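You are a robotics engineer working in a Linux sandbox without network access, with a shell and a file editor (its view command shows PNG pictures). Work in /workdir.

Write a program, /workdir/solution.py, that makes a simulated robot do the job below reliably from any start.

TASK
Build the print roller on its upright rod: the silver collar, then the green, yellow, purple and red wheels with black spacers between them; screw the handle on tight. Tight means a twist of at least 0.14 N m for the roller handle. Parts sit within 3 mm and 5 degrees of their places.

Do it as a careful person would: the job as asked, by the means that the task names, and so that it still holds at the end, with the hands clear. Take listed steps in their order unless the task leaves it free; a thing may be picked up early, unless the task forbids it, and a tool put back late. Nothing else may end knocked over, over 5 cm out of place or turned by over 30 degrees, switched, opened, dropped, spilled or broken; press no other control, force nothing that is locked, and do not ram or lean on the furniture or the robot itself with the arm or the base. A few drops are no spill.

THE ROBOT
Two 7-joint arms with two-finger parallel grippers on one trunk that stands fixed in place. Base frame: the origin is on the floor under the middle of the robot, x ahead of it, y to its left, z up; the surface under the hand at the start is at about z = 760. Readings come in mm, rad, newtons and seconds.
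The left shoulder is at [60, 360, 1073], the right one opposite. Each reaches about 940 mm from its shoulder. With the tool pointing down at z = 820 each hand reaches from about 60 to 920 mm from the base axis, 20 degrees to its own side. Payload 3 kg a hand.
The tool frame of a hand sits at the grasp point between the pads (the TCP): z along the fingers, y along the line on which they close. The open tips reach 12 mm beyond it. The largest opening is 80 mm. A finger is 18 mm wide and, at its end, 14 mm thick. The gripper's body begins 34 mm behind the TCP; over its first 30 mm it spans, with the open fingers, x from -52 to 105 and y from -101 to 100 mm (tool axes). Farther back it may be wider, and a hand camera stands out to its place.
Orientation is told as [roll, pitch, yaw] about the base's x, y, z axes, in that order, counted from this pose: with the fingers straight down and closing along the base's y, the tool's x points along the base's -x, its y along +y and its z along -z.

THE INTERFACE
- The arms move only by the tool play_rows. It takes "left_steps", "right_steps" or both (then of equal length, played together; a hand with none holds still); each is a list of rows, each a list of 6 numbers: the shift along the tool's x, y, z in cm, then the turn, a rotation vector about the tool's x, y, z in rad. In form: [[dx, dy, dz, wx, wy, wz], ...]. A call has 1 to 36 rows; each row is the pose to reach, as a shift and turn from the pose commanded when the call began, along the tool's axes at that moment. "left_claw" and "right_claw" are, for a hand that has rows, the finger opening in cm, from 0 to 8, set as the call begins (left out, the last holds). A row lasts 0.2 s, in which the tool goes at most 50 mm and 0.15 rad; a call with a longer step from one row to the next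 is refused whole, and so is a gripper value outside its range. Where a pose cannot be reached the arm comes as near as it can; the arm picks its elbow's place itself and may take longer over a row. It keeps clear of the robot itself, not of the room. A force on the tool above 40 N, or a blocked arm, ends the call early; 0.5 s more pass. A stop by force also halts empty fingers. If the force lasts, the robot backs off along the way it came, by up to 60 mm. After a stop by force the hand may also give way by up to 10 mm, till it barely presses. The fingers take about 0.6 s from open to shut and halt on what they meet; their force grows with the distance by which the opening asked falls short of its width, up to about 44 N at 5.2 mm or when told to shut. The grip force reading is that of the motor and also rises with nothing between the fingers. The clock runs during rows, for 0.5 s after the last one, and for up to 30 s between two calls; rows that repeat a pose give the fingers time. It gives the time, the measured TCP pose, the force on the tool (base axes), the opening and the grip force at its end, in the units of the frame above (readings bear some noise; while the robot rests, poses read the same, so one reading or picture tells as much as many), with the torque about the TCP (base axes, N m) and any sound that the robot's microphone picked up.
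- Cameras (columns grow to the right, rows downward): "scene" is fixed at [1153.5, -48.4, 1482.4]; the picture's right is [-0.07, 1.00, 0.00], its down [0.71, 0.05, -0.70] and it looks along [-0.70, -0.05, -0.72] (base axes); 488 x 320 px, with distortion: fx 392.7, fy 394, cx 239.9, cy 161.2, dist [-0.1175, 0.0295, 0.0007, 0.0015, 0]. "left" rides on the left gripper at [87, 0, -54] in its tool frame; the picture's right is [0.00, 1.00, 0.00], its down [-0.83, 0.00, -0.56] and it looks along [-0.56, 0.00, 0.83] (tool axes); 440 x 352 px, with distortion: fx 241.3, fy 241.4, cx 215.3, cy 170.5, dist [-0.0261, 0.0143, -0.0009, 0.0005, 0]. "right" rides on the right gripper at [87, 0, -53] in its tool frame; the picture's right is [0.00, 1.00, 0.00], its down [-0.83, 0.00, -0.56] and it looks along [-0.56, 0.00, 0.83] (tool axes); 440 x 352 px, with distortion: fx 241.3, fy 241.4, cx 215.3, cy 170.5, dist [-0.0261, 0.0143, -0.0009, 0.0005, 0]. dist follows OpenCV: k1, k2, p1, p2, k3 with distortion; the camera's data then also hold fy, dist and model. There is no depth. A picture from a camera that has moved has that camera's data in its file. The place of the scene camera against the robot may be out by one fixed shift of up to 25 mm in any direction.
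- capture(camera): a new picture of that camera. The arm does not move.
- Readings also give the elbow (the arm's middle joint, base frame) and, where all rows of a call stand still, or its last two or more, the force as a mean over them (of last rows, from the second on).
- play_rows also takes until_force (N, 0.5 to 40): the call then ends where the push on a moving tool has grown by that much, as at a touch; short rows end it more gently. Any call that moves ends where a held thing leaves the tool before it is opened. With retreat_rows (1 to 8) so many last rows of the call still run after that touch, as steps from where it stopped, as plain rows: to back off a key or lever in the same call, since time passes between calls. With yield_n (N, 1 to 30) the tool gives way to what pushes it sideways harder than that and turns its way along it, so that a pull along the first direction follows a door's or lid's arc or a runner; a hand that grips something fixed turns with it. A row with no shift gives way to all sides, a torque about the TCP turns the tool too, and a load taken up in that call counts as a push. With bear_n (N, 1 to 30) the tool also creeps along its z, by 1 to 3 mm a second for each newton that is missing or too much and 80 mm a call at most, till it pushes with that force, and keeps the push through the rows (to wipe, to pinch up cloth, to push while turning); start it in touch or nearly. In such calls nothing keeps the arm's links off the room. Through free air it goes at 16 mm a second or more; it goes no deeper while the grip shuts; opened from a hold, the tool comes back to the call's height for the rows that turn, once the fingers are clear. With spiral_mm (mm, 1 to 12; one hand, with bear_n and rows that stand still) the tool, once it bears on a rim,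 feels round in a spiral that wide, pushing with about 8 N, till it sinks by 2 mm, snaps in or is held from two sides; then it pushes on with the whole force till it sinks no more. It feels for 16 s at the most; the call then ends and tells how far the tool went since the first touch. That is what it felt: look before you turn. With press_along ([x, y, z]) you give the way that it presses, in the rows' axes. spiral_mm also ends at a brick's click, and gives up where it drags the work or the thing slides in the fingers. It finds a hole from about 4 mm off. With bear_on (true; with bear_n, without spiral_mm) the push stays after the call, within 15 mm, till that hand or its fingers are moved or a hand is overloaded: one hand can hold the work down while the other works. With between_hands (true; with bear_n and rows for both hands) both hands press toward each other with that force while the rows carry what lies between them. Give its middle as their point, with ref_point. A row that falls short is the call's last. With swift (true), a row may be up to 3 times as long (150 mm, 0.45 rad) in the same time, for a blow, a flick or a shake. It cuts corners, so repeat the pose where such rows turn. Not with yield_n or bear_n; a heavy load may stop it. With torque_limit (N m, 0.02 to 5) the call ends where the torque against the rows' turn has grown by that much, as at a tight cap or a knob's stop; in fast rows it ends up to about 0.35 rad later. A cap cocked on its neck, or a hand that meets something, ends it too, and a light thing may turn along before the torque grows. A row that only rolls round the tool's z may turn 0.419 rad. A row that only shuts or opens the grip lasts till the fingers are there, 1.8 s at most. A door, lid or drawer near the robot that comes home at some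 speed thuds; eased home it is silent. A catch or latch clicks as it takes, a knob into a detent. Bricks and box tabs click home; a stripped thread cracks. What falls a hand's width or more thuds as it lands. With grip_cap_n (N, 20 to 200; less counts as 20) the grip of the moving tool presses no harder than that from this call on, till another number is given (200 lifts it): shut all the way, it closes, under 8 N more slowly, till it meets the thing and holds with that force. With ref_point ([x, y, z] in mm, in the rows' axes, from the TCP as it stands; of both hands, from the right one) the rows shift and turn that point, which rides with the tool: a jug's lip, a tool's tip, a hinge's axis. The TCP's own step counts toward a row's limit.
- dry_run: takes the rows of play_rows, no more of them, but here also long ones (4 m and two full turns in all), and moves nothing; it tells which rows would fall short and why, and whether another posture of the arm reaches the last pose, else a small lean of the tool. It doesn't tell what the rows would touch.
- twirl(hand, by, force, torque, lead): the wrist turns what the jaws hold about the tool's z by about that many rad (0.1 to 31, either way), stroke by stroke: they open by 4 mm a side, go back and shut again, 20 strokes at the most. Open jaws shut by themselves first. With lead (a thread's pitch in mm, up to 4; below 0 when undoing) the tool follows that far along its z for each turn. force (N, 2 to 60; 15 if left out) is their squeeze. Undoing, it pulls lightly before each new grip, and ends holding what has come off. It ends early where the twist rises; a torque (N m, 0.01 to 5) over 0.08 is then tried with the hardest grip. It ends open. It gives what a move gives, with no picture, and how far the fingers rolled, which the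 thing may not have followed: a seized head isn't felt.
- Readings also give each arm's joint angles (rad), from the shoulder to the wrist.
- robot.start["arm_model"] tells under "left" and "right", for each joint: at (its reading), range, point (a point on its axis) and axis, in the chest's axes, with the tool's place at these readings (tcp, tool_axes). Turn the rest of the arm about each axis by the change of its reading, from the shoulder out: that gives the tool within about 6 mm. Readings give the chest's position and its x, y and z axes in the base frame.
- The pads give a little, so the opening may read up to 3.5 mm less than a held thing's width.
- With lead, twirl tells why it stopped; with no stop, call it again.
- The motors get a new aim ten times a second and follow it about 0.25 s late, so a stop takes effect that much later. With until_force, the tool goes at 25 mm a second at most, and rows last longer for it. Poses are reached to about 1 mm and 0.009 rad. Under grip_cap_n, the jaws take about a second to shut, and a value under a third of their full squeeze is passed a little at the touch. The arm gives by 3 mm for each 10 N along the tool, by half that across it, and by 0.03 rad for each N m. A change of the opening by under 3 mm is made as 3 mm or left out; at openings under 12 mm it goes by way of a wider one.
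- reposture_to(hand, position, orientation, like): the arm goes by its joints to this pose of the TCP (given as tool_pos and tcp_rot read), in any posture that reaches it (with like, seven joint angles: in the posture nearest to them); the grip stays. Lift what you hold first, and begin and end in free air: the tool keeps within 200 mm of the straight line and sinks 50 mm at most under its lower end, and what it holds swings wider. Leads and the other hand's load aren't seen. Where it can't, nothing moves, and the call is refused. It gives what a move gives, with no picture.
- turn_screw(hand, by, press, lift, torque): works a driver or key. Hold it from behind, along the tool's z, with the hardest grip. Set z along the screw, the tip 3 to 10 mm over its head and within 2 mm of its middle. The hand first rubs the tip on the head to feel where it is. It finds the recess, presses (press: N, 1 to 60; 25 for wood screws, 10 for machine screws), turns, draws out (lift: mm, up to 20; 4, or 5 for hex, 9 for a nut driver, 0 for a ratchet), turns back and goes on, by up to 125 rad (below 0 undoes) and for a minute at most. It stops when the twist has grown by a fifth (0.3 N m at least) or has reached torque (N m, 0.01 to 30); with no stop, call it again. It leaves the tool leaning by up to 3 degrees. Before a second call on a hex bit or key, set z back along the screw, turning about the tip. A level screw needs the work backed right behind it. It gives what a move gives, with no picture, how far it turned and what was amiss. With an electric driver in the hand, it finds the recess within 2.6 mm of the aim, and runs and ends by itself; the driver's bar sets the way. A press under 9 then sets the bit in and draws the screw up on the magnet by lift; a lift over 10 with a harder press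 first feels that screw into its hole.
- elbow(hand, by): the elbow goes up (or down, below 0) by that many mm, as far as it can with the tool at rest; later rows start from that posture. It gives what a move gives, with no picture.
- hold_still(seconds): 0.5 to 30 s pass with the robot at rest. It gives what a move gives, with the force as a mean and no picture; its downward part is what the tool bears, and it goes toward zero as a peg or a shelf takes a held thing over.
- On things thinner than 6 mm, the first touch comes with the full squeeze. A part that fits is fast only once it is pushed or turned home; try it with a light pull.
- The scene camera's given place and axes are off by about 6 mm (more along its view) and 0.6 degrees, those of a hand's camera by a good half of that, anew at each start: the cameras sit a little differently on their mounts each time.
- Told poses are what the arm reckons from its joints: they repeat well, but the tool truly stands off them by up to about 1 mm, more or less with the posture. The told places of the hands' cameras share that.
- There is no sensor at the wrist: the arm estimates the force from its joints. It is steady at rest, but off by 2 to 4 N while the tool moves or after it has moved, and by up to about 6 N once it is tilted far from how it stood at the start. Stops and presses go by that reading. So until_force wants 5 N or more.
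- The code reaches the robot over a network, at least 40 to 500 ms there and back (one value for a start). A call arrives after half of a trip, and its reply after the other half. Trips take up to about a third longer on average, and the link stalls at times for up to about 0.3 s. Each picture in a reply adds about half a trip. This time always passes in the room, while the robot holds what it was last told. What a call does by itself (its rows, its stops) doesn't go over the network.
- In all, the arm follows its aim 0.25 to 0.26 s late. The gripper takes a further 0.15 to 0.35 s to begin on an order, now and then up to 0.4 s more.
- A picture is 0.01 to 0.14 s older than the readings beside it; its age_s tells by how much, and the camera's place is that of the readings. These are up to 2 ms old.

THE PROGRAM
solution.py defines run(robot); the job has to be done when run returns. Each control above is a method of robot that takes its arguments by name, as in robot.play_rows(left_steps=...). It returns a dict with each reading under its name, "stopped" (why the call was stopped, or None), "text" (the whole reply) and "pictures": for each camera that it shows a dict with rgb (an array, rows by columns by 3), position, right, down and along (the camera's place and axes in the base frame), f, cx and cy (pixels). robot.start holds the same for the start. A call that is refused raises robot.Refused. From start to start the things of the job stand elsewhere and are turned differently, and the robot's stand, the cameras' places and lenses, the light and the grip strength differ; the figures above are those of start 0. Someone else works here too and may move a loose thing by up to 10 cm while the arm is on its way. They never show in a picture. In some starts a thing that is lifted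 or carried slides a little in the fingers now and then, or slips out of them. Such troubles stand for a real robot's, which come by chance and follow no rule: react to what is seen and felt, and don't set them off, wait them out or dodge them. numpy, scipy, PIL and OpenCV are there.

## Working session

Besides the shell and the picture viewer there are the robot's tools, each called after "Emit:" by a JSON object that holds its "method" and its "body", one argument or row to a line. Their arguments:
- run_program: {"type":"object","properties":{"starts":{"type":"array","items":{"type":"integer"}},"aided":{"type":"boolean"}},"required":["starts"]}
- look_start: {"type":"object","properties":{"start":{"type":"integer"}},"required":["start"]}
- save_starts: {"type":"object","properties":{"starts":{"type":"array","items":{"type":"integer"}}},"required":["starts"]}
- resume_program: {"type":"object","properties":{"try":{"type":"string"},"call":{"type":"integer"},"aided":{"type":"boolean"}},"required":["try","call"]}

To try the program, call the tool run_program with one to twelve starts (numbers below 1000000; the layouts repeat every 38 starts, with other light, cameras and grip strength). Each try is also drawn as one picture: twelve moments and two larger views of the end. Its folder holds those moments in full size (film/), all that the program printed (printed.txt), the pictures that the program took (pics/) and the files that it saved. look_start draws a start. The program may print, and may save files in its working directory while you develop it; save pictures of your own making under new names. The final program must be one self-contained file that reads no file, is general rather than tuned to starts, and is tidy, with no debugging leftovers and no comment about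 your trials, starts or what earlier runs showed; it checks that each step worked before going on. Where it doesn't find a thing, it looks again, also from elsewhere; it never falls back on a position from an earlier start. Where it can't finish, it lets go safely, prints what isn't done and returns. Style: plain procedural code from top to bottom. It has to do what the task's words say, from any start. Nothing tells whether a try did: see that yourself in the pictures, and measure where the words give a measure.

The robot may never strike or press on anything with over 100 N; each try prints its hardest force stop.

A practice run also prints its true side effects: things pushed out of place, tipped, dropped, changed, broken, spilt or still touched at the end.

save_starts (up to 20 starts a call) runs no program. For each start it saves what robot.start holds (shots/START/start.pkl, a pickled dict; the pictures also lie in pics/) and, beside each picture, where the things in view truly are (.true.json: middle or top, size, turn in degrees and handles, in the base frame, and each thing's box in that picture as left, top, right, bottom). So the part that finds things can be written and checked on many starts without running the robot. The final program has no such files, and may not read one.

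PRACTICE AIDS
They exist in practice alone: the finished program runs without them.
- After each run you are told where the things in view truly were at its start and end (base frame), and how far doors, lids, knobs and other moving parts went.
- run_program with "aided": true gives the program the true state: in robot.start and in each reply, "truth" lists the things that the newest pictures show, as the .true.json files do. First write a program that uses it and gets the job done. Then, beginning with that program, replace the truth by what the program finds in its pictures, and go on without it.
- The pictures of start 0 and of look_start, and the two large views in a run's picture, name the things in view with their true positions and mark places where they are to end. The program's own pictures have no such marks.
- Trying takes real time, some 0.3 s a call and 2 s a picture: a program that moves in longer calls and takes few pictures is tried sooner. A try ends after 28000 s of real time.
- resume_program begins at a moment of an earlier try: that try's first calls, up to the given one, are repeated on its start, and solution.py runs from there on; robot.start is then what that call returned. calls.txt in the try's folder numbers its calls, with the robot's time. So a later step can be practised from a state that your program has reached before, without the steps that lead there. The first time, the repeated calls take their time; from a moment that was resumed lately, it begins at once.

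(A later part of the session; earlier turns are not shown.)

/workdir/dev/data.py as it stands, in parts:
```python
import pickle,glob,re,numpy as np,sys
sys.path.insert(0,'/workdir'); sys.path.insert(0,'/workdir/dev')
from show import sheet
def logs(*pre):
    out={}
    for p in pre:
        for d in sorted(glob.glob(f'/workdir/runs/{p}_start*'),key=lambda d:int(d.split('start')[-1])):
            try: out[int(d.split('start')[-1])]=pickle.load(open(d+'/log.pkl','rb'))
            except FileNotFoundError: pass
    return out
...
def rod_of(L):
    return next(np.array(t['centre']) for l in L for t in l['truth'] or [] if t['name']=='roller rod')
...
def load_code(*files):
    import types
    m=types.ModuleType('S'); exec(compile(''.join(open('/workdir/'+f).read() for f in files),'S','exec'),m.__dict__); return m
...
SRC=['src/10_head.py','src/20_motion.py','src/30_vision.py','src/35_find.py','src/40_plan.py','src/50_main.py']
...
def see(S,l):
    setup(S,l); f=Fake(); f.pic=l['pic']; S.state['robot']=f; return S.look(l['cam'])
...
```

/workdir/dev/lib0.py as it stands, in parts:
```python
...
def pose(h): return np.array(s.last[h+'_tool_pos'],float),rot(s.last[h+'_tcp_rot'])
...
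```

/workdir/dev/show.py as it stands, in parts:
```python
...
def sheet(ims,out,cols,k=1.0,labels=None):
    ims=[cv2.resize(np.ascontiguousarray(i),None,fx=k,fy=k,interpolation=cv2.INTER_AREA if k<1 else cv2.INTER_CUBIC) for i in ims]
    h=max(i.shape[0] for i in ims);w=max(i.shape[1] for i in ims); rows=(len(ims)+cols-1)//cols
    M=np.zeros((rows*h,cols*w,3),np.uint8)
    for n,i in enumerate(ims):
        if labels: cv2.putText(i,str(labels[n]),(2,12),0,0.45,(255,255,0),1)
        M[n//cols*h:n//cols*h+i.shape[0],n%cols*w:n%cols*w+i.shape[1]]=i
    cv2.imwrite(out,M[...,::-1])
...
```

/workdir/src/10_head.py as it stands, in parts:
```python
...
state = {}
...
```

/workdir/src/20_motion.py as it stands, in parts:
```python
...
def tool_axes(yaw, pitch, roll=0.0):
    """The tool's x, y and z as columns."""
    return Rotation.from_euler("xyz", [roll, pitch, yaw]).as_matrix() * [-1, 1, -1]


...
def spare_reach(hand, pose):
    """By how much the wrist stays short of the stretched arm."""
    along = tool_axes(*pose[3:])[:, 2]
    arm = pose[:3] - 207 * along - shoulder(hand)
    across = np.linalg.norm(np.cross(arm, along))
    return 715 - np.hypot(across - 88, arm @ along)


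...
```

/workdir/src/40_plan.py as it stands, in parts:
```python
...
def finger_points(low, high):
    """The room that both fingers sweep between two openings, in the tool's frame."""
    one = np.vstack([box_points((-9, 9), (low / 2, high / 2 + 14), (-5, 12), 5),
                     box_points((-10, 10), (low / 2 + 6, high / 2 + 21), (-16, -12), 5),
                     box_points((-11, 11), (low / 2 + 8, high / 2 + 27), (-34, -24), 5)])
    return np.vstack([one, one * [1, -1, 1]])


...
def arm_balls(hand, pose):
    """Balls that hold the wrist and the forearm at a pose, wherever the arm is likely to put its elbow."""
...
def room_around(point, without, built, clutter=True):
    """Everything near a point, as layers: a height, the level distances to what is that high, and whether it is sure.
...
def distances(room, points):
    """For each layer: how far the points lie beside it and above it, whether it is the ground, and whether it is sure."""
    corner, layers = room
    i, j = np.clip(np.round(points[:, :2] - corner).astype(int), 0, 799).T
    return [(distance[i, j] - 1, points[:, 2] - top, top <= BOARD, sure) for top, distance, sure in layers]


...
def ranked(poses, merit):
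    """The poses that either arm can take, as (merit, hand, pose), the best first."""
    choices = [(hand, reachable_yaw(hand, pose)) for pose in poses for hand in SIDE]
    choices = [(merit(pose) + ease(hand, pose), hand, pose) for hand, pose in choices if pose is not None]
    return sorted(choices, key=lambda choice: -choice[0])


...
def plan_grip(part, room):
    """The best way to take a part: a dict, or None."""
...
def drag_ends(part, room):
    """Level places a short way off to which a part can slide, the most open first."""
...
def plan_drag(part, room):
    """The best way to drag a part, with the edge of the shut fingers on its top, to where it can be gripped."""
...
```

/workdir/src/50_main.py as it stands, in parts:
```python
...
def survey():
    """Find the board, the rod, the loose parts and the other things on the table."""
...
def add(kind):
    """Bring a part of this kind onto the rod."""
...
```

Emit:
{"method": "run_program", "body": {
  "starts": [9,14,22,19],
  "aided": true
}}

```text
start 9: the program ran to its end; ended at 149 s after 56 calls; force stops 0; side effects: none; picture: runs/019_start9/film.png
truly, at the start (base frame, mm): collar middle [573.0, -148.0, 774.0], turned -169.0 degrees; print wheel middle [645.0, -150.0, 779.0], turned -90.0 degrees; spacer ring middle [535.0, 149.0, 774.0], turned 22.0 degrees; print wheel middle [640.0, 250.0, 779.0], turned -90.0 degrees; spacer ring middle [645.0, -228.0, 774.0], turned 31.0 degrees; print wheel middle [645.0, -60.0, 779.0], turned -90.0 degrees; spacer ring middle [699.0, 48.0, 771.0], turned 150.0 degrees; print wheel middle [616.0, 139.0, 779.0], turned 34.0 degrees; roller handle middle [518.0, -199.0, 784.0], turned 77.0 degrees; roller rod middle [645.0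, 50.0, 870.0], turned -90.0 degrees; roller work board middle [575.0, 50.0, 782.0], turned -90.0 degrees; bottle cap middle [770.0, 250.0, 766.0], turned -90.0 degrees
truly, at the end (base frame, mm): collar middle [573.0, -148.0, 774.0], turned -169.0 degrees; print wheel middle [645.0, -150.0, 779.0], turned -90.0 degrees; spacer ring middle [535.0, 149.0, 774.0], turned 23.0 degrees; print wheel middle [640.0, 250.0, 779.0], turned -90.0 degrees; spacer ring middle [645.0, -228.0, 774.0], turned 32.0 degrees; print wheel middle [645.0, -60.0, 779.0], turned -90.0 degrees; spacer ring middle [508.0, 259.0, 774.0], turned -105.0 degrees; print wheel middle [616.0, 139.0, 779.0], turned 34.0 degrees; roller handle middle [620.0, -222.0, 782.0], turned -12.0 degrees; sponge middle [780.0, -510.0, 776.0]
Stopped: test ends here. Not done: put on the collar, put on the green wheel, put on the spacer, put on the yellow wheel, put on the spacer, put on the purple wheel, put on the spacer, put on the red wheel, put on the handle, screw the handle tight.
real 220 s, cpu 30 s, 12 pictures

start 14: the program ran to its end; ended at 122 s after 46 calls; force stops 0; side effects: none; picture: runs/019_start14/film.png
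truly, at the start (base frame, mm): collar middle [585.0, -145.0, 774.0], turned -90.0 degrees; print wheel middle [695.0, -150.0, 779.0], turned -90.0 degrees; spacer ring middle [561.0, -41.0, 774.0], turned -103.0 degrees; print wheel middle [690.0, 250.0, 779.0], turned -90.0 degrees; spacer ring middle [527.0, 93.0, 774.0], turned 176.0 degrees; print wheel middle [713.0, -51.0, 779.0], turned -89.0 degrees; spacer ring middle [747.0, 104.0, 772.0], turned 88.0 degrees; print wheel middle [685.0, 160.0, 779.0], turned -90.0 degrees; roller handle middle [576.0, 13.0, 784.0], turned -145.0 degrees; roller rod middle [695.0, 50.0, 870.0], turned -90.0 degrees; roller work board middle [625.0, 50.0, 782.0], turned -90.0 degrees; wide flat paintbrush middle [813.0, -70.0, 794.0], turned 65.0 degrees; spare mixing cup middle [860.0, -255.0, 775.0], turned -50.0 degrees
truly, at the end (base frame, mm): collar middle [585.0, -145.0, 774.0], turned -90.0 degrees; print wheel middle [695.0, -150.0, 779.0], turned -90.0 degrees; spacer ring middle [561.0, -41.0, 774.0], turned -103.0 degrees; print wheel middle [689.0, 250.0, 779.0], turned -90.0 degrees; spacer ring middle [527.0, 93.0, 774.0], turned 176.0 degrees; print wheel middle [713.0, -51.0, 779.0], turned -89.0 degrees; spacer ring middle [558.0, 221.0, 774.0], turned 72.0 degrees; print wheel middle [684.0, 160.0, 779.0], turned -90.0 degrees; roller handle middle [577.0, 10.0, 784.0], turned -69.0 degrees
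Stopped: test ends here. Not done: put on the collar, put on the green wheel, put on the spacer, put on the yellow wheel, put on the spacer, put on the purple wheel, put on the spacer, put on the red wheel, put on the handle, screw the handle tight.
real 161 s, cpu 24 s, 11 pictures

start 22: the program ran to its end; ended at 66 s after 23 calls; force stops 0; side effects: none; picture: runs/019_start22/film.png
truly, at the start (base frame, mm): collar middle [535.0, -195.0, 774.0], turned -90.0 degrees; print wheel middle [645.0, -200.0, 779.0], turned -90.0 degrees; spacer ring middle [535.0, 45.0, 774.0], turned -74.0 degrees; print wheel middle [640.0, 200.0, 779.0], turned -90.0 degrees; spacer ring middle [467.0, 82.0, 774.0], turned -127.0 degrees; print wheel middle [645.0, -110.0, 779.0], turned -90.0 degrees; spacer ring middle [696.0, -51.0, 773.0], turned -63.0 degrees; print wheel middle [635.0, 110.0, 779.0], turned -90.0 degrees; roller handle middle [499.0, -52.0, 784.0], turned -41.0 degrees; roller rod middle [645.0, 0.0, 870.0], turned -90.0 degrees; wide flat paintbrush middle [763.0, -120.0, 794.0], turned 65.0 degrees; roller work board middle [575.0, 0.0, 782.0], turned -90.0 degrees; spare mixing cup middle [810.0, -305.0, 775.0], turned -50.0 degrees
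truly, at the end (base frame, mm): collar middle [535.0, -195.0, 774.0], turned -90.0 degrees; print wheel middle [645.0, -200.0, 779.0], turned -90.0 degrees; spacer ring middle [535.0, 45.0, 774.0], turned -74.0 degrees; print wheel middle [640.0, 200.0, 779.0], turned -90.0 degrees; spacer ring middle [467.0, 82.0, 774.0], turned -127.0 degrees; print wheel middle [645.0, -110.0, 779.0], turned -90.0 degrees; spacer ring middle [696.0, -51.0, 773.0], turned -63.0 degrees; print wheel middle [635.0, 110.0, 779.0], turned -90.0 degrees; roller handle middle [499.0, -52.0, 784.0], turned -41.0 degrees; sponge middle [780.0, -560.0, 776.0]
Stopped: test ends here. Not done: put on the collar, put on the green wheel, put on the spacer, put on the yellow wheel, put on the spacer, put on the purple wheel, put on the spacer, put on the red wheel, put on the handle, screw the handle tight.
real 74 s, cpu 17 s, 7 pictures

start 19: the program ran to its end; ended at 59 s after 23 calls; force stops 0; side effects: none; picture: runs/019_start19/film.png
truly, at the start (base frame, mm): collar middle [607.0, -243.0, 774.0], turned 24.0 degrees; print wheel middle [693.0, -228.0, 779.0], turned -45.0 degrees; spacer ring middle [511.0, 117.0, 774.0], turned -111.0 degrees; print wheel middle [709.0, 239.0, 777.0], turned -104.0 degrees; spacer ring middle [524.0, -18.0, 774.0], turned 165.0 degrees; print wheel middle [702.0, -141.0, 779.0], turned -160.0 degrees; spacer ring middle [752.0, 43.0, 770.0], turned -69.0 degrees; print wheel middle [685.0, 60.0, 779.0], turned -90.0 degrees; roller handle middle [510.0, -228.0, 782.0], turned 67.0 degrees; roller rod middle [695.0, -50.0, 870.0], turned -90.0 degrees; wide flat paintbrush middle [813.0, -170.0, 794.0], turned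 65.0 degrees; roller work board middle [625.0, -50.0, 782.0], turned -90.0 degrees; spare mixing cup middle [860.0, -355.0, 775.0], turned -50.0 degrees; bottle cap middle [820.0, 150.0, 766.0], turned -90.0 degrees; mixing cup middle [832.0, -136.0, 775.0], turned -90.0 degrees; round paintbrush middle [872.0, -450.0, 771.0], turned 0.0 degrees
truly, at the end (base frame, mm): collar middle [607.0, -243.0, 774.0], turned 24.0 degrees; print wheel middle [693.0, -228.0, 779.0], turned -45.0 degrees; spacer ring middle [511.0, 117.0, 774.0], turned -111.0 degrees; print wheel middle [709.0, 239.0, 777.0], turned -104.0 degrees; spacer ring middle [524.0, -18.0, 774.0], turned 165.0 degrees; print wheel middle [702.0, -141.0, 779.0], turned -160.0 degrees; spacer ring middle [752.0, 43.0, 770.0], turned -69.0 degrees; print wheel middle [685.0, 60.0, 779.0], turned -90.0 degrees; roller handle middle [510.0, -228.0, 782.0], turned 67.0 degrees
Stopped: test ends here. Not done: put on the collar, put on the green wheel, put on the spacer, put on the yellow wheel, put on the spacer, put on the purple wheel, put on the spacer, put on the red wheel, put on the handle, screw the handle tight.
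real 71 s, cpu 14 s, 7 pictures
```

```bash
cd /workdir; for s in 9 14; do grep -E "DRAG|GRIP|drag|HELD|REST|SHORT" runs/019_start$s/dbg.txt | cut -c1-190; done; python3 -c "
import sys; sys.path.insert(0,'dev')
from data import *
for l in logs('019')[9]: print(l['n'],l['read']['clock'],[t['centre'] for t in l['truth'] if t['name']=='roller handle'])
T={}
for s,L in logs('019').items():
  rod=rod_of(L)
  for l in L:
    for t in l['truth']:
      if 'roller' not in t['name'] and t['name'] not in('collar','spacer ring','print wheel'): T.setdefault(t['name'],set()).add((tuple((np.array(t['centre'])-rod)[:2]),tuple(t['size']),t['foot_top_z'][1]))
for k,v in T.items(): print(k,[tuple(np.array(x).tolist() for x in e) for e in v])
"
```

```text
DRAG to [738.8, 115.3, 765.0] spacer left [707.62, 44.64, 790.05, 1.05, 0.52] clear 4.0 score 0.73 [0.46, 0.01, 0.89] err [-0.2, -2.0, -0.3] tilt 31
DRAG to [739.1, 117.1, 765.0] spacer left [709.55, 46.14, 790.69, 1.05, 0.52] clear 4.5 score 0.70 [0.54, -0.01, 0.84] err [0.1, -0.1, 0.6] tilt 31
  #25 t75 l set_jaws<drag<take [708.5, 44.7, 836.0] [-0.0, 0.52, 1.05] F [-1.0, -1.0, 0.8] Tz 0.1 gap 0.0  
  #26 t76 l settle<drag<take [710.3, 45.7, 807.7] [-0.0, 0.53, 1.05] F [0.3, -1.0, 0.2] Tz -0.22 gap 0.0  
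  #27 t77 l settle<drag<take [709.7, 47.1, 804.0] [0.0, 0.52, 1.04] F [0.7, 0.6, -0.3] Tz -0.05 gap 0.0  
  #28 t78 l settle<drag<take [709.1, 45.8, 805.3] [0.0, 0.52, 1.04] F [0.3, -0.7, -1.6] Tz -0.15 gap 0.0  
  #29 t80 l slide<drag<take [709.6, 46.2, 792.8] [0.0, 0.52, 1.04] F [0.8, -1.9, -1.2] Tz -0.16 gap 0.0 STOP stopped in row 5 (left hand): the force on the tool changed by as much as was ask
  #30 t86 l slide<drag<take [750.2, 113.6, 775.4] [-0.01, 0.52, 1.05] F [-0.9, -4.8, 9.6] Tz -0.14 gap 0.0  
GRIP spacer left [739.11, 117.15, 776.09, 1.19, 0.52] clear 5.0 score 0.70 [0.0, 0.0, 1.0] err [40.1, 69.1, -6.0] tilt 31
DRAG to [750.8, 127.2, 765.0] spacer left [709.93, 56.36, 784.96, 1.05, 0.52] clear 4.5 score 0.86 [0.0, 0.0, 1.0] err [-0.2, 0.9, 0.1] tilt 0
DRAG to [750.4, 126.6, 765.0] spacer left [710.66, 58.12, 784.96, 1.19, 0.7] clear 4.5 score 0.82 [0.0, 0.0, 1.0] err [-0.6, 0.4, -0.0] tilt 0
  #36 t102 l set_jaws<drag<take [710.0, 56.6, 831.0] [-0.0, 0.52, 1.05] F [1.0, -0.6, -0.6] Tz -0.16 gap 0.0  
  #37 t104 l settle<drag<take [711.1, 58.5, 799.1] [0.0, 0.7, 1.18] F [0.4, -0.3, 1.3] Tz -0.06 gap 0.0  
  #38 t105 l slide<drag<take [710.8, 57.7, 785.3] [0.0, 0.7, 1.18] F [1.3, 0.0, 1.3] Tz -0.2 gap 0.0 STOP stopped in row 5 (left hand): the force on the tool changed by as much as was asked;
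  #39 t112 l slide<drag<take [751.5, 125.8, 785.2] [-0.0, 0.7, 1.18] F [0.0, -3.1, 7.2] Tz -0.25 gap 0.0  
GRIP spacer left [750.36, 126.64, 776.09, 1.33, 0.52] clear 14.4 score 0.82 [0.0, 0.0, 1.0] err [39.4, 69.6, 0.0] tilt 0
GRIP spacer left [751.29, 126.27, 776.09, 1.33, 0.52] clear 14.4 score 0.82 [0.0, 0.0, 1.0] err [0.3, 0.3, -0.0] tilt 0
HELD spacer True [-6.0, 0.1, 9.6] pitch 32 tilt 2 err [-0.3, 0.2, -1.2] tilt 0
REST [508.86, 260.41, 785.36, -3.12, 0.55]
DRAG to [804.7, 159.8, 765.0] spacer left [757.36, 102.22, 790.56, 1.33, 0.52] clear 4.5 score 0.58 [0.51, -0.01, 0.86] err [0.1, 0.2, -0.6] tilt 38
DRAG to [786.4, 173.2, 765.0] spacer left [758.57, 100.05, 791.01, 1.33, 0.38] clear 4.5 score 0.75 [0.62, -0.01, 0.78] err [-0.6, -0.1, 0.6] tilt 38
  #25 t73 l set_jaws<drag<take [758.2, 102.2, 836.0] [-0.0, 0.52, 1.32] F [-0.1, 0.4, -0.1] Tz 0.11 gap 0.0  
  #26 t74 l settle<drag<take [758.7, 100.2, 806.5] [0.0, 0.39, 1.32] F [0.4, 0.2, 1.7] Tz 0.0 gap 0.0  
  #27 t76 l slide<drag<take [759.5, 100.4, 790.5] [0.0, 0.39, 1.32] F [0.7, 2.2, 2.1] Tz -0.02 gap 0.0 STOP stopped in row 5 (left hand): the force on the tool changed by as much as was aske
  #28 t82 l slide<drag<take [798.8, 168.8, 784.6] [0.0, 0.39, 1.32] F [-0.4, -1.8, 5.8] Tz 0.08 gap 0.0  
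GRIP spacer left [786.44, 173.18, 776.09, -3.14, 0.52] clear 4.5 score 0.75 [0.0, 0.0, 1.0] err [39.4, 69.2, -7.0] tilt 38
SHORT left [786.44, 173.18, 821.09, -3.14, 0.52] [731.5, 186.4, 1011.4, -0.35, 0.43]
GRIP spacer left [785.55, 170.19, 776.09, -2.86, 0.52] clear 4.5 score 0.79 [0.0, 0.0, 1.0] err [0.6, -0.8, 0.0] tilt 0
GRIP spacer left [785.18, 170.05, 776.13, -2.86, 0.52] clear 4.5 score 0.84 [0.0, 0.0, 1.0] err [0.2, -1.0, 0.0] tilt 0
HELD spacer True [-5.9, 1.6, 10.0] pitch 31 tilt 1 err [-0.1, 0.2, -1.0] tilt 0
REST [557.21, 221.55, 785.74, -3.17, 0.54]
5 13.5 [[518.0, -199.0, 784.0]]
8 19.0 [[518.0, -199.0, 784.0]]
11 26.3 [[518.0, -199.0, 784.0]]
13 28.6 [[518.0, -199.0, 784.0]]
15 31.3 [[518.0, -199.0, 784.0]]
18 36.8 [[518.0, -199.0, 784.0]]
20 39.5 [[518.0, -199.0, 784.0]]
24 69.4 [[518.0, -199.0, 784.0]]
33 91.2 [[620.0, -222.0, 782.0]]
35 97.5 [[620.0, -222.0, 782.0]]
42 116.5 [[620.0, -222.0, 782.0]]
47 123.9 [[620.0, -222.0, 782.0]]Traceback (most recent call last):
  File "<string>", line 10, in <module>
    if 'roller' not in t['name'] and t['name'] not in('collar','spacer ring','print wheel'): T.setdefault(t['name'],set()).add((tuple((np.array(t['centre'])-rod)[:2]),tuple(t['size']),t['foot_top_z'][1]))
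                                                                                                                                                                             ~^^^^^^^^
KeyError: 'size'
```

```bash
cd /workdir; cat >> dev/data.py <<'E'
def replay_survey(S,L):
    it=iter(L); st=pickle.loads(L[0]['state']); S.state.clear(); S.state.update(arms=st['arms'],chest=st['chest'],built=[],parts=[],failed=[])
    old=S.look_from; S.look_from=lambda *a:see(S,next(it))
    try: S.survey()
    finally: S.look_from=old
def d(g): return 'NONE' if not g else '%s%.0f/y%.0f/c%.0f%s'%(g['hand'][0],np.degrees(g['pose'][4]),np.degrees(g['pose'][3]),g['clear'],' drag %s'%(g['moved']['centre']-g['part']['centre'])[:2].round() if 'moved' in g else '')
def why(S,room,h,pose,f):
    axes=S.tool_axes(*pose[3:]); B=S.arm_balls(h,pose); out=[]
    for n,P,sk in(('f',f,12),('b',S.BODY,1.5)):
        for (be,ab,g,su),L in zip(S.distances(room,pose[:3]+P@axes.T),room[1]):
            v=np.maximum(be,ab*(sk if g else 1))
            if su: out.append((round(float(v.min())),n,int(L[0]),P[v.argmin()].astype(int).tolist()))
    for (be,ab,g,su),L in zip(S.distances(room,B),room[1]):
        v=np.hypot(be,np.maximum(ab,0))-B[:,3]-3; out.append((round(float(v.min())),'a',int(L[0]),int(v.argmin())))
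    return min(out,key=lambda o:o[0])
E
cat > /tmp/dr.py <<'E'
import sys,time; sys.path.insert(0,'/workdir/dev')
from data import *
import cv2
S=load_code(*SRC); D=logs('019'); ims=[]
seen={}
for s,L in D.items():
    for l in L:
        for t in l['truth']:
            if 'roller' not in t['name'] and t['name'] not in('collar','spacer ring','print wheel'): seen[t['name']]=((np.array(t['centre'])-rod_of(L))[:2].tolist(),t['foot_top_z'])
print(seen)
for s in (22,14):
    replay_survey(S,D[s])
    part=max(S.state['parts'],key=lambda p:p['centre'][0]*(p['kind']=='spacer')); room=S.room_around(part['centre'],part,[])
    top = part["centre"] + part["axis"] * (5 + np.array([16, 16, 0]))
    poses = [np.r_[top - S.tool_axes(yaw, pitch) @ [-9, 0, 12], yaw, pitch] for yaw in S.YAWS for pitch in S.DRAG_PITCHES]
    shut,apart=S.finger_points(0,0),S.finger_points(40,40)
    C=sorted([(why(S,room,h,p,shut),h[0],*np.degrees(p[3:]).round().astype(int).tolist(),int(S.spare_reach(h,p))) for m,h,p in S.ranked(poses,lambda p:0)],key=lambda c:-c[0][0])
    print(s,(part['centre']-S.state['rod']).round()[:2],part['axis'].round(2),C[:4]); print('   ends',[((m['centre']-part['centre'])[:2].round().astype(int).tolist(),d(S.plan_grip(m,room))) for m in S.drag_ends(part,room)[:12]],d(S.plan_drag(part,room)))
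    im=np.zeros((800,800),np.uint8)
    for t,dd,su in room[1][-1:]+room[1][:-1]:
        if t>760: im[dd==0]=min(255,(t-760)*4+30) if su else 40
    cv2.circle(im,(400,400),14,255,1); ims.append(cv2.cvtColor(im[300:580,200:600],cv2.COLOR_GRAY2RGB))
sheet(ims,'/tmp/a.png',2,1,[22,14])
E
python3 /tmp/dr.py
```

```text
Traceback (most recent call last):
  File "/tmp/dr.py", line 9, in <module>
    if 'roller' not in t['name'] and t['name'] not in('collar','spacer ring','print wheel'): seen[t['name']]=((np.array(t['centre'])-rod_of(L))[:2].tolist(),t['foot_top_z'])
                                                                                                                                                             ~^^^^^^^^^^^^^^
KeyError: 'foot_top_z'
```

View /tmp/a.png

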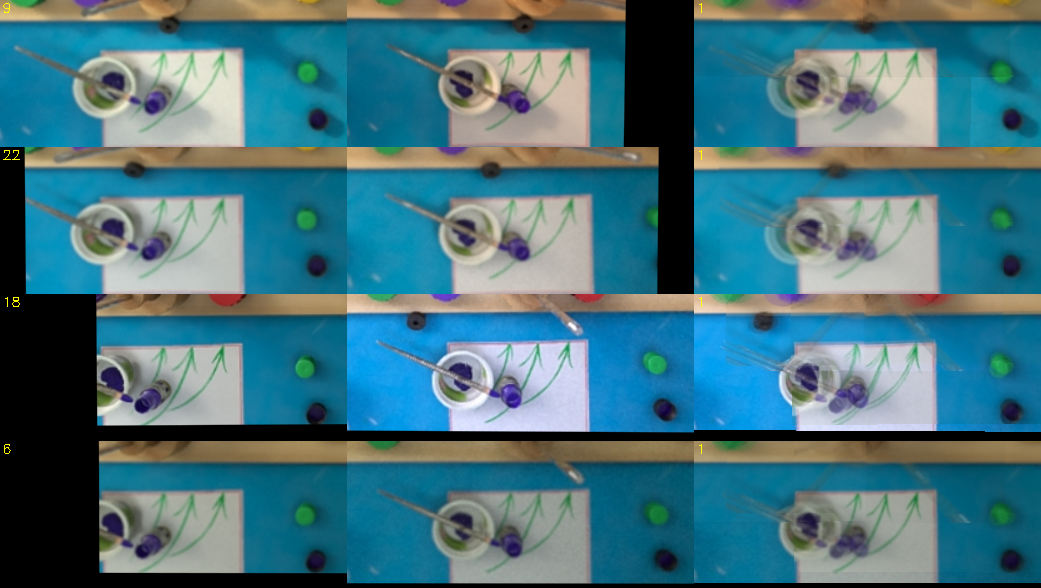

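```bash
cd /workdir; sed -i "s/,t\['foot_top_z'\])$/,{k:v for k,v in t.items() if k not in('name','box','centre','camera') and 'box' not in k})/" /tmp/dr.py; python3 /tmp/dr.py | cut -c1-1500
```

```text
{'bottle cap': ([125.0, 200.0], {'size': [28.0, 28.0, 13.0], 'yaw': -90.0, 'tilt': 0, 'foot_top_z': [760.0, 773.0]}), 'sponge': ([135.0, -560.0], {'corners': [[821.0, -596.0, 789.0], [797.0, -509.0, 763.0], [739.0, -524.0, 789.0], [763.0, -611.0, 789.0]], 'top_z': 792.0}), 'wide flat paintbrush': ([118.0, -120.0], {'size': [187.0, 9.0, 8.0], 'yaw': 65.0, 'tilt': 1, 'foot_top_z': [788.0, 800.0]}), 'spare mixing cup': ([165.0, -305.0], {'size': [85.0, 85.0, 30.0], 'yaw': -50.0, 'tilt': 0, 'foot_top_z': [760.0, 790.0]}), 'mixing cup': ([137.0, -86.0], {'size': [85.0, 85.0, 30.0], 'yaw': -90.0, 'tilt': 0, 'foot_top_z': [760.0, 791.0]}), 'violet paint jar': ([160.0, -17.0], {'size': [31.0, 31.0, 38.0], 'yaw': -98.0, 'tilt': 0, 'foot_top_z': [760.0, 798.0]}), 'grass painting': ([166.0, 0.0], {'corners': [[888.0, -104.0, 760.0], [887.0, 105.0, 760.0], [737.0, 103.0, 760.0], [740.0, -108.0, 760.0]], 'top_z': 760.0, 'own_corners': [[737.0, 103.0, 760.0], [740.0, -108.0, 760.0], [888.0, -104.0, 760.0], [887.0, 105.0, 760.0]], 'lies_open': 1.0}), 'blank drawing sheet': ([150.0, 385.0], {'corners': [[876.0, 285.0, 760.0], [861.0, 495.0, 760.0], [714.0, 485.0, 760.0], [729.0, 275.0, 760.0]], 'top_z': 760.0, 'own_corners': [[714.0, 485.0, 760.0], [729.0, 275.0, 760.0], [876.0, 285.0, 760.0], [861.0, 495.0, 760.0]], 'lies_open': 1.0}), 'paint jar lid': ([195.0, 215.0], {'size': [29.0, 29.0, 10.0], 'yaw': -70.0, 'tilt': 180, 'foot_top_z': [760.0, 770.0]}), 'round paintbrush': ([177.0, -400.0
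22 [ 50. -51.] [0.64 0.02 0.77] [((8, 'f', 793, [-10, 9, -12]), 'r', -12, 22, 16), ((6, 'a', 974, 24), 'r', -4, 22, 11), ((5, 'f', 789, [-9, 14, -5]), 'r', -60, 22, 68), ((5, 'f', 789, [-9, 14, 0]), 'r', -68, 22, 78)]
   ends [([19, -46], 'r15/y172/c3'), ([30, -74], 'r15/y172/c4'), ([31, -39], 'NONE'), ([18, -24], 'r-12/y-4/c2'), ([15, 26], 'NONE'), ([22, 21], 'NONE')] NONE
14 [52. 55.] [ 0.51 -0.01  0.86] [((7, 'f', 779, [-9, -14, 12]), 'l', 68, 30, 42), ((7, 'f', 779, [-4, -14, 7]), 'l', 68, 40, 33), ((6, 'f', 789, [0, -14, 0]), 'l', 76, 22, 57), ((6, 'f', 789, [0, -14, 3]), 'l', 76, 30, 55)]
   ends [([58, 56], 'l30/y-180/c4'), ([40, 69], 'l30/y-180/c4'), ([19, 78], 'l15/y-180/c4'), ([71, 38], 'l30/y-172/c2'), ([25, 43], 'l15/y-180/c4'), ([12, 49], 'l15/y-172/c3'), ([36, 35], 'l30/y76/c5'), ([15, 26], 'l-12/y4/c2'), ([22, 21], 'NONE'), ([44, 23], 'l30/y68/c8'), ([26, 14], 'NONE'), ([11, -28], 'NONE')] l30/y76/c4 drag [58. 56.]
```

```bash
cd /workdir; ls; wc -l src/*.py dev/*.py; cat src/10_head.py src/20_motion.py
```

```text
dev
pics
runs
shots
solution.py
src
start0
   48 src/10_head.py
  136 src/20_motion.py
  144 src/30_vision.py
  295 src/35_find.py
  269 src/40_plan.py
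  377 src/50_main.py
   86 dev/aided_main.py
   18 dev/cam.py
   42 dev/collect.py
   76 dev/data.py
   25 dev/det.py
   14 dev/exp_main.py
   31 dev/kin.py
   47 dev/lib0.py
   14 dev/mont.py
   21 dev/pl.py
   62 dev/shim.py
   14 dev/show.py
   16 dev/summ.py
 1735 total
"""Build the print roller: thread collar, wheels and spacers on the rod, then screw the handle on tight.

Lengths are in mm and angles in rad, in the base frame. A hand's pose is [x, y, z, yaw, pitch]: the jaws
close along a level line, and a positive pitch swings the fingers toward the hand camera's side.
"""
import cv2
import numpy as np
from scipy.spatial.transform import Rotation

UP = np.array([0.0, 0.0, 1.0])
TABLE = 760.0
BOARD = TABLE + 9
BOARD_HALF = np.array([118.0, 280.0])
ROD_OFFSET = 70.0
HOLDER_RADIUS, HOLDER_TOP = 35.0, BOARD + 36
CLUTTER_TOPS = TABLE + np.array([19.0, 33.0, 50.0])
FLANGE_TOP = BOARD + 70
ROD_TOP = BOARD + 203
TRAVEL = ROD_TOP + 40
LEAN = np.radians(30)
HOVER = 45.0
YAWS = np.radians(np.arange(-180, 180, 8))
PITCHES = np.radians([40, 30, 15, 0, -12, -23])
DRAG_PITCHES = np.radians([12, 22, 30, 40])
STANDING_PITCH = np.radians(74)
THREAD_LEAD, THREAD_TURNS = 1.25, 4
FREE_TURN = 2 * np.pi * (THREAD_TURNS - 0.2)
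SIDE = {"left": 1, "right": -1}
OTHER = {"left": "right", "right": "left"}

WHEELS = ("green", "yellow", "purple", "red")
# The radius and the length of each part.
SIZE = {"collar": (19.0, 10.0), "spacer": (14.0, 10.0), **dict.fromkeys(WHEELS, (26.5, 20.0)), "handle": (13.0, 70.0)}
# What the camera sees of each part: turned sections along its axis as (radius, bore, from, to).
SHAPE = {"collar": [(18.8, 4.5, -5, 5)], "spacer": [(13.7, 4.6, -5, 5)], **dict.fromkeys(WHEELS, [(24.7, 4.3, -10, 10)]),
         "handle": [(16.3, 4.3, -35, -31), (13.0, 0, -31, 34)]}
WHEEL_FACE = [(24.7, 4.3, 9, 10)]
ORDER = ["collar", "green", "spacer", "yellow", "spacer", "purple", "spacer", "red", "handle"]

PAD_CORNERS = np.array([[9.0, 9.3, 9.5], [9.0, -1.3, 9.4], [9.0, 9.3, -4.6], [-9.0, 8.5, -5.2], [-9.0, 1.1, -5.0]])
CELL = 1.5
RANDOM = np.random.default_rng(1)

state = {}


class Stuck(Exception):
    """The job cannot be carried on."""


# ---------------------------------------------------------------- moving

def unit(v):
    return v / np.linalg.norm(v, axis=-1, keepdims=True)


def wrap(angle):
    return (angle + np.pi) % (2 * np.pi) - np.pi


def heading(angle):
    return np.array([np.cos(angle), np.sin(angle), 0.0])


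def tool_axes(yaw, pitch, roll=0.0):
    """The tool's x, y and z as columns."""
    return Rotation.from_euler("xyz", [roll, pitch, yaw]).as_matrix() * [-1, 1, -1]


def take_readings(reply):
    state["reply"] = reply
    for hand in SIDE:
        roll, pitch, yaw = reply[hand + "_tcp_rot"]
        axes = tool_axes(yaw, pitch, roll)
        before = state[hand]["pose"][3] if hand in state else 0.0
        yaw = before + wrap(np.arctan2(-axes[0, 1], axes[1, 1]) - before)
        pose = np.r_[reply[hand + "_tool_pos"], yaw, np.arctan2(axes[2, 0], -axes[2, 2])]
        state.setdefault(hand, {}).update(pose=pose, axes=axes, gap=reply[hand + "_finger_gap"],
                                          force=np.array(reply[hand + "_ft_force"]))
    return reply


def pose_of(hand):
    return state[hand]["pose"].copy()


def shifted(pose, shift):
    return np.r_[pose[:3] + shift, pose[3:]]


def shoulder(hand):
    return np.array(state["chest"]) + state["arms"][hand]["point"][0]


def bearing(hand, point):
    away = point[:2] - shoulder(hand)[:2]
    return np.arctan2(away[1], away[0])


def outward_yaw(hand, point):
    """The yaw at which a leaning hand points away from its shoulder, and so reaches farthest."""
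    return bearing(hand, point) - SIDE[hand] * 2.9


def spare_reach(hand, pose):
    """By how much the wrist stays short of the stretched arm."""
    along = tool_axes(*pose[3:])[:, 2]
    arm = pose[:3] - 207 * along - shoulder(hand)
    across = np.linalg.norm(np.cross(arm, along))
    return 715 - np.hypot(across - 88, arm @ along)


def within_reach(hand, pose):
    """The pose, drawn toward the shoulder if the arm is too short for it."""
    for _ in range(3):
        pose = shifted(pose, -max(0.0, 8 - spare_reach(hand, pose)) * heading(bearing(hand, pose)))
    return pose


def play(hand, rows, claw=None, **options):
    if claw is not None:
        options[hand + "_claw"] = float(np.clip(claw, 0, 80)) / 10
    rows = [[float(v) for v in row] for row in rows]
    return take_readings(state["robot"].play_rows(**{hand + "_steps": rows}, **options))["stopped"]


def move(hand, *goals, turn=0.12, claw=None, **options):
    """Go through the poses in straight lines. Gives the reason if the arm was stopped on the way."""
    path, last = [], pose_of(hand)
    for goal in goals:
        change = goal - last
        count = int(max(np.linalg.norm(change[:3]) / 42, np.hypot(*change[3:]) / turn)) + 1
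        path += [last + change * k / count for k in range(1, count + 1)]
        last = goal
    for first in range(0, len(path), 22):
        origin, axes = pose_of(hand)[:3], state[hand]["axes"]
        poses = path[first:first + 22]
        rows = [np.r_[(pose[:3] - origin) @ axes / 10, Rotation.from_matrix(axes.T @ tool_axes(*pose[3:])).as_rotvec()]
                for pose in poses]
        stopped = play(hand, rows, claw, **options)
        left = poses[-1] - pose_of(hand)
        if stopped or np.linalg.norm(left[:3]) > 7 or np.hypot(*left[3:]) > 0.025:
            return stopped or "fell short"
    return None


def slide(hand, shift, step=42.0, **options):
    """Shift the hand in a straight line without turning it."""
    count = min(36, int(np.linalg.norm(shift) / step) + 1)
    rows = [np.r_[np.asarray(shift) @ state[hand]["axes"] * k / count / 10, 0, 0, 0] for k in range(1, count + 1)]
    return play(hand, rows, **options)


def settle(hand, goal, within=0.7):
    """Go to a pose nearby and correct what is left."""
    for _ in range(3):
        left = goal - pose_of(hand)
        if np.linalg.norm(left[:3]) < within and np.abs(left[3:]).max() < 0.012:
            break
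        if move(hand, goal):
            break
    return np.linalg.norm(goal[:3] - pose_of(hand)[:3]) < 2


def set_jaws(hand, opening, **options):
    play(hand, np.zeros((3, 6)), opening, **options)
    return state[hand]["gap"]


def travel(hand, goal, height=TRAVEL, claw=None):
    """Go to a pose: straight up, across over the rod's top, straight down."""
    here = pose_of(hand)
    rise = shifted(here, UP * max(0.0, height - here[2]))
    over = shifted(goal, UP * max(0.0, height - goal[2]))
    across = [within_reach(hand, rise + (over - rise) * part) for part in np.linspace(0, 1, 5)]
    if rise[2] - here[2] < 1:
        across = across[1:]
    return move(hand, *across, *([goal] if np.linalg.norm(goal - across[-1]) > 1 else []), claw=claw)


def park(hand):
    place = np.array([480.0, SIDE[hand] * 450.0, TRAVEL + 70])
    if np.linalg.norm(pose_of(hand)[:3] - place) > 20:
        travel(hand, np.r_[place, outward_yaw(hand, place), LEAN], TRAVEL + 70)
```

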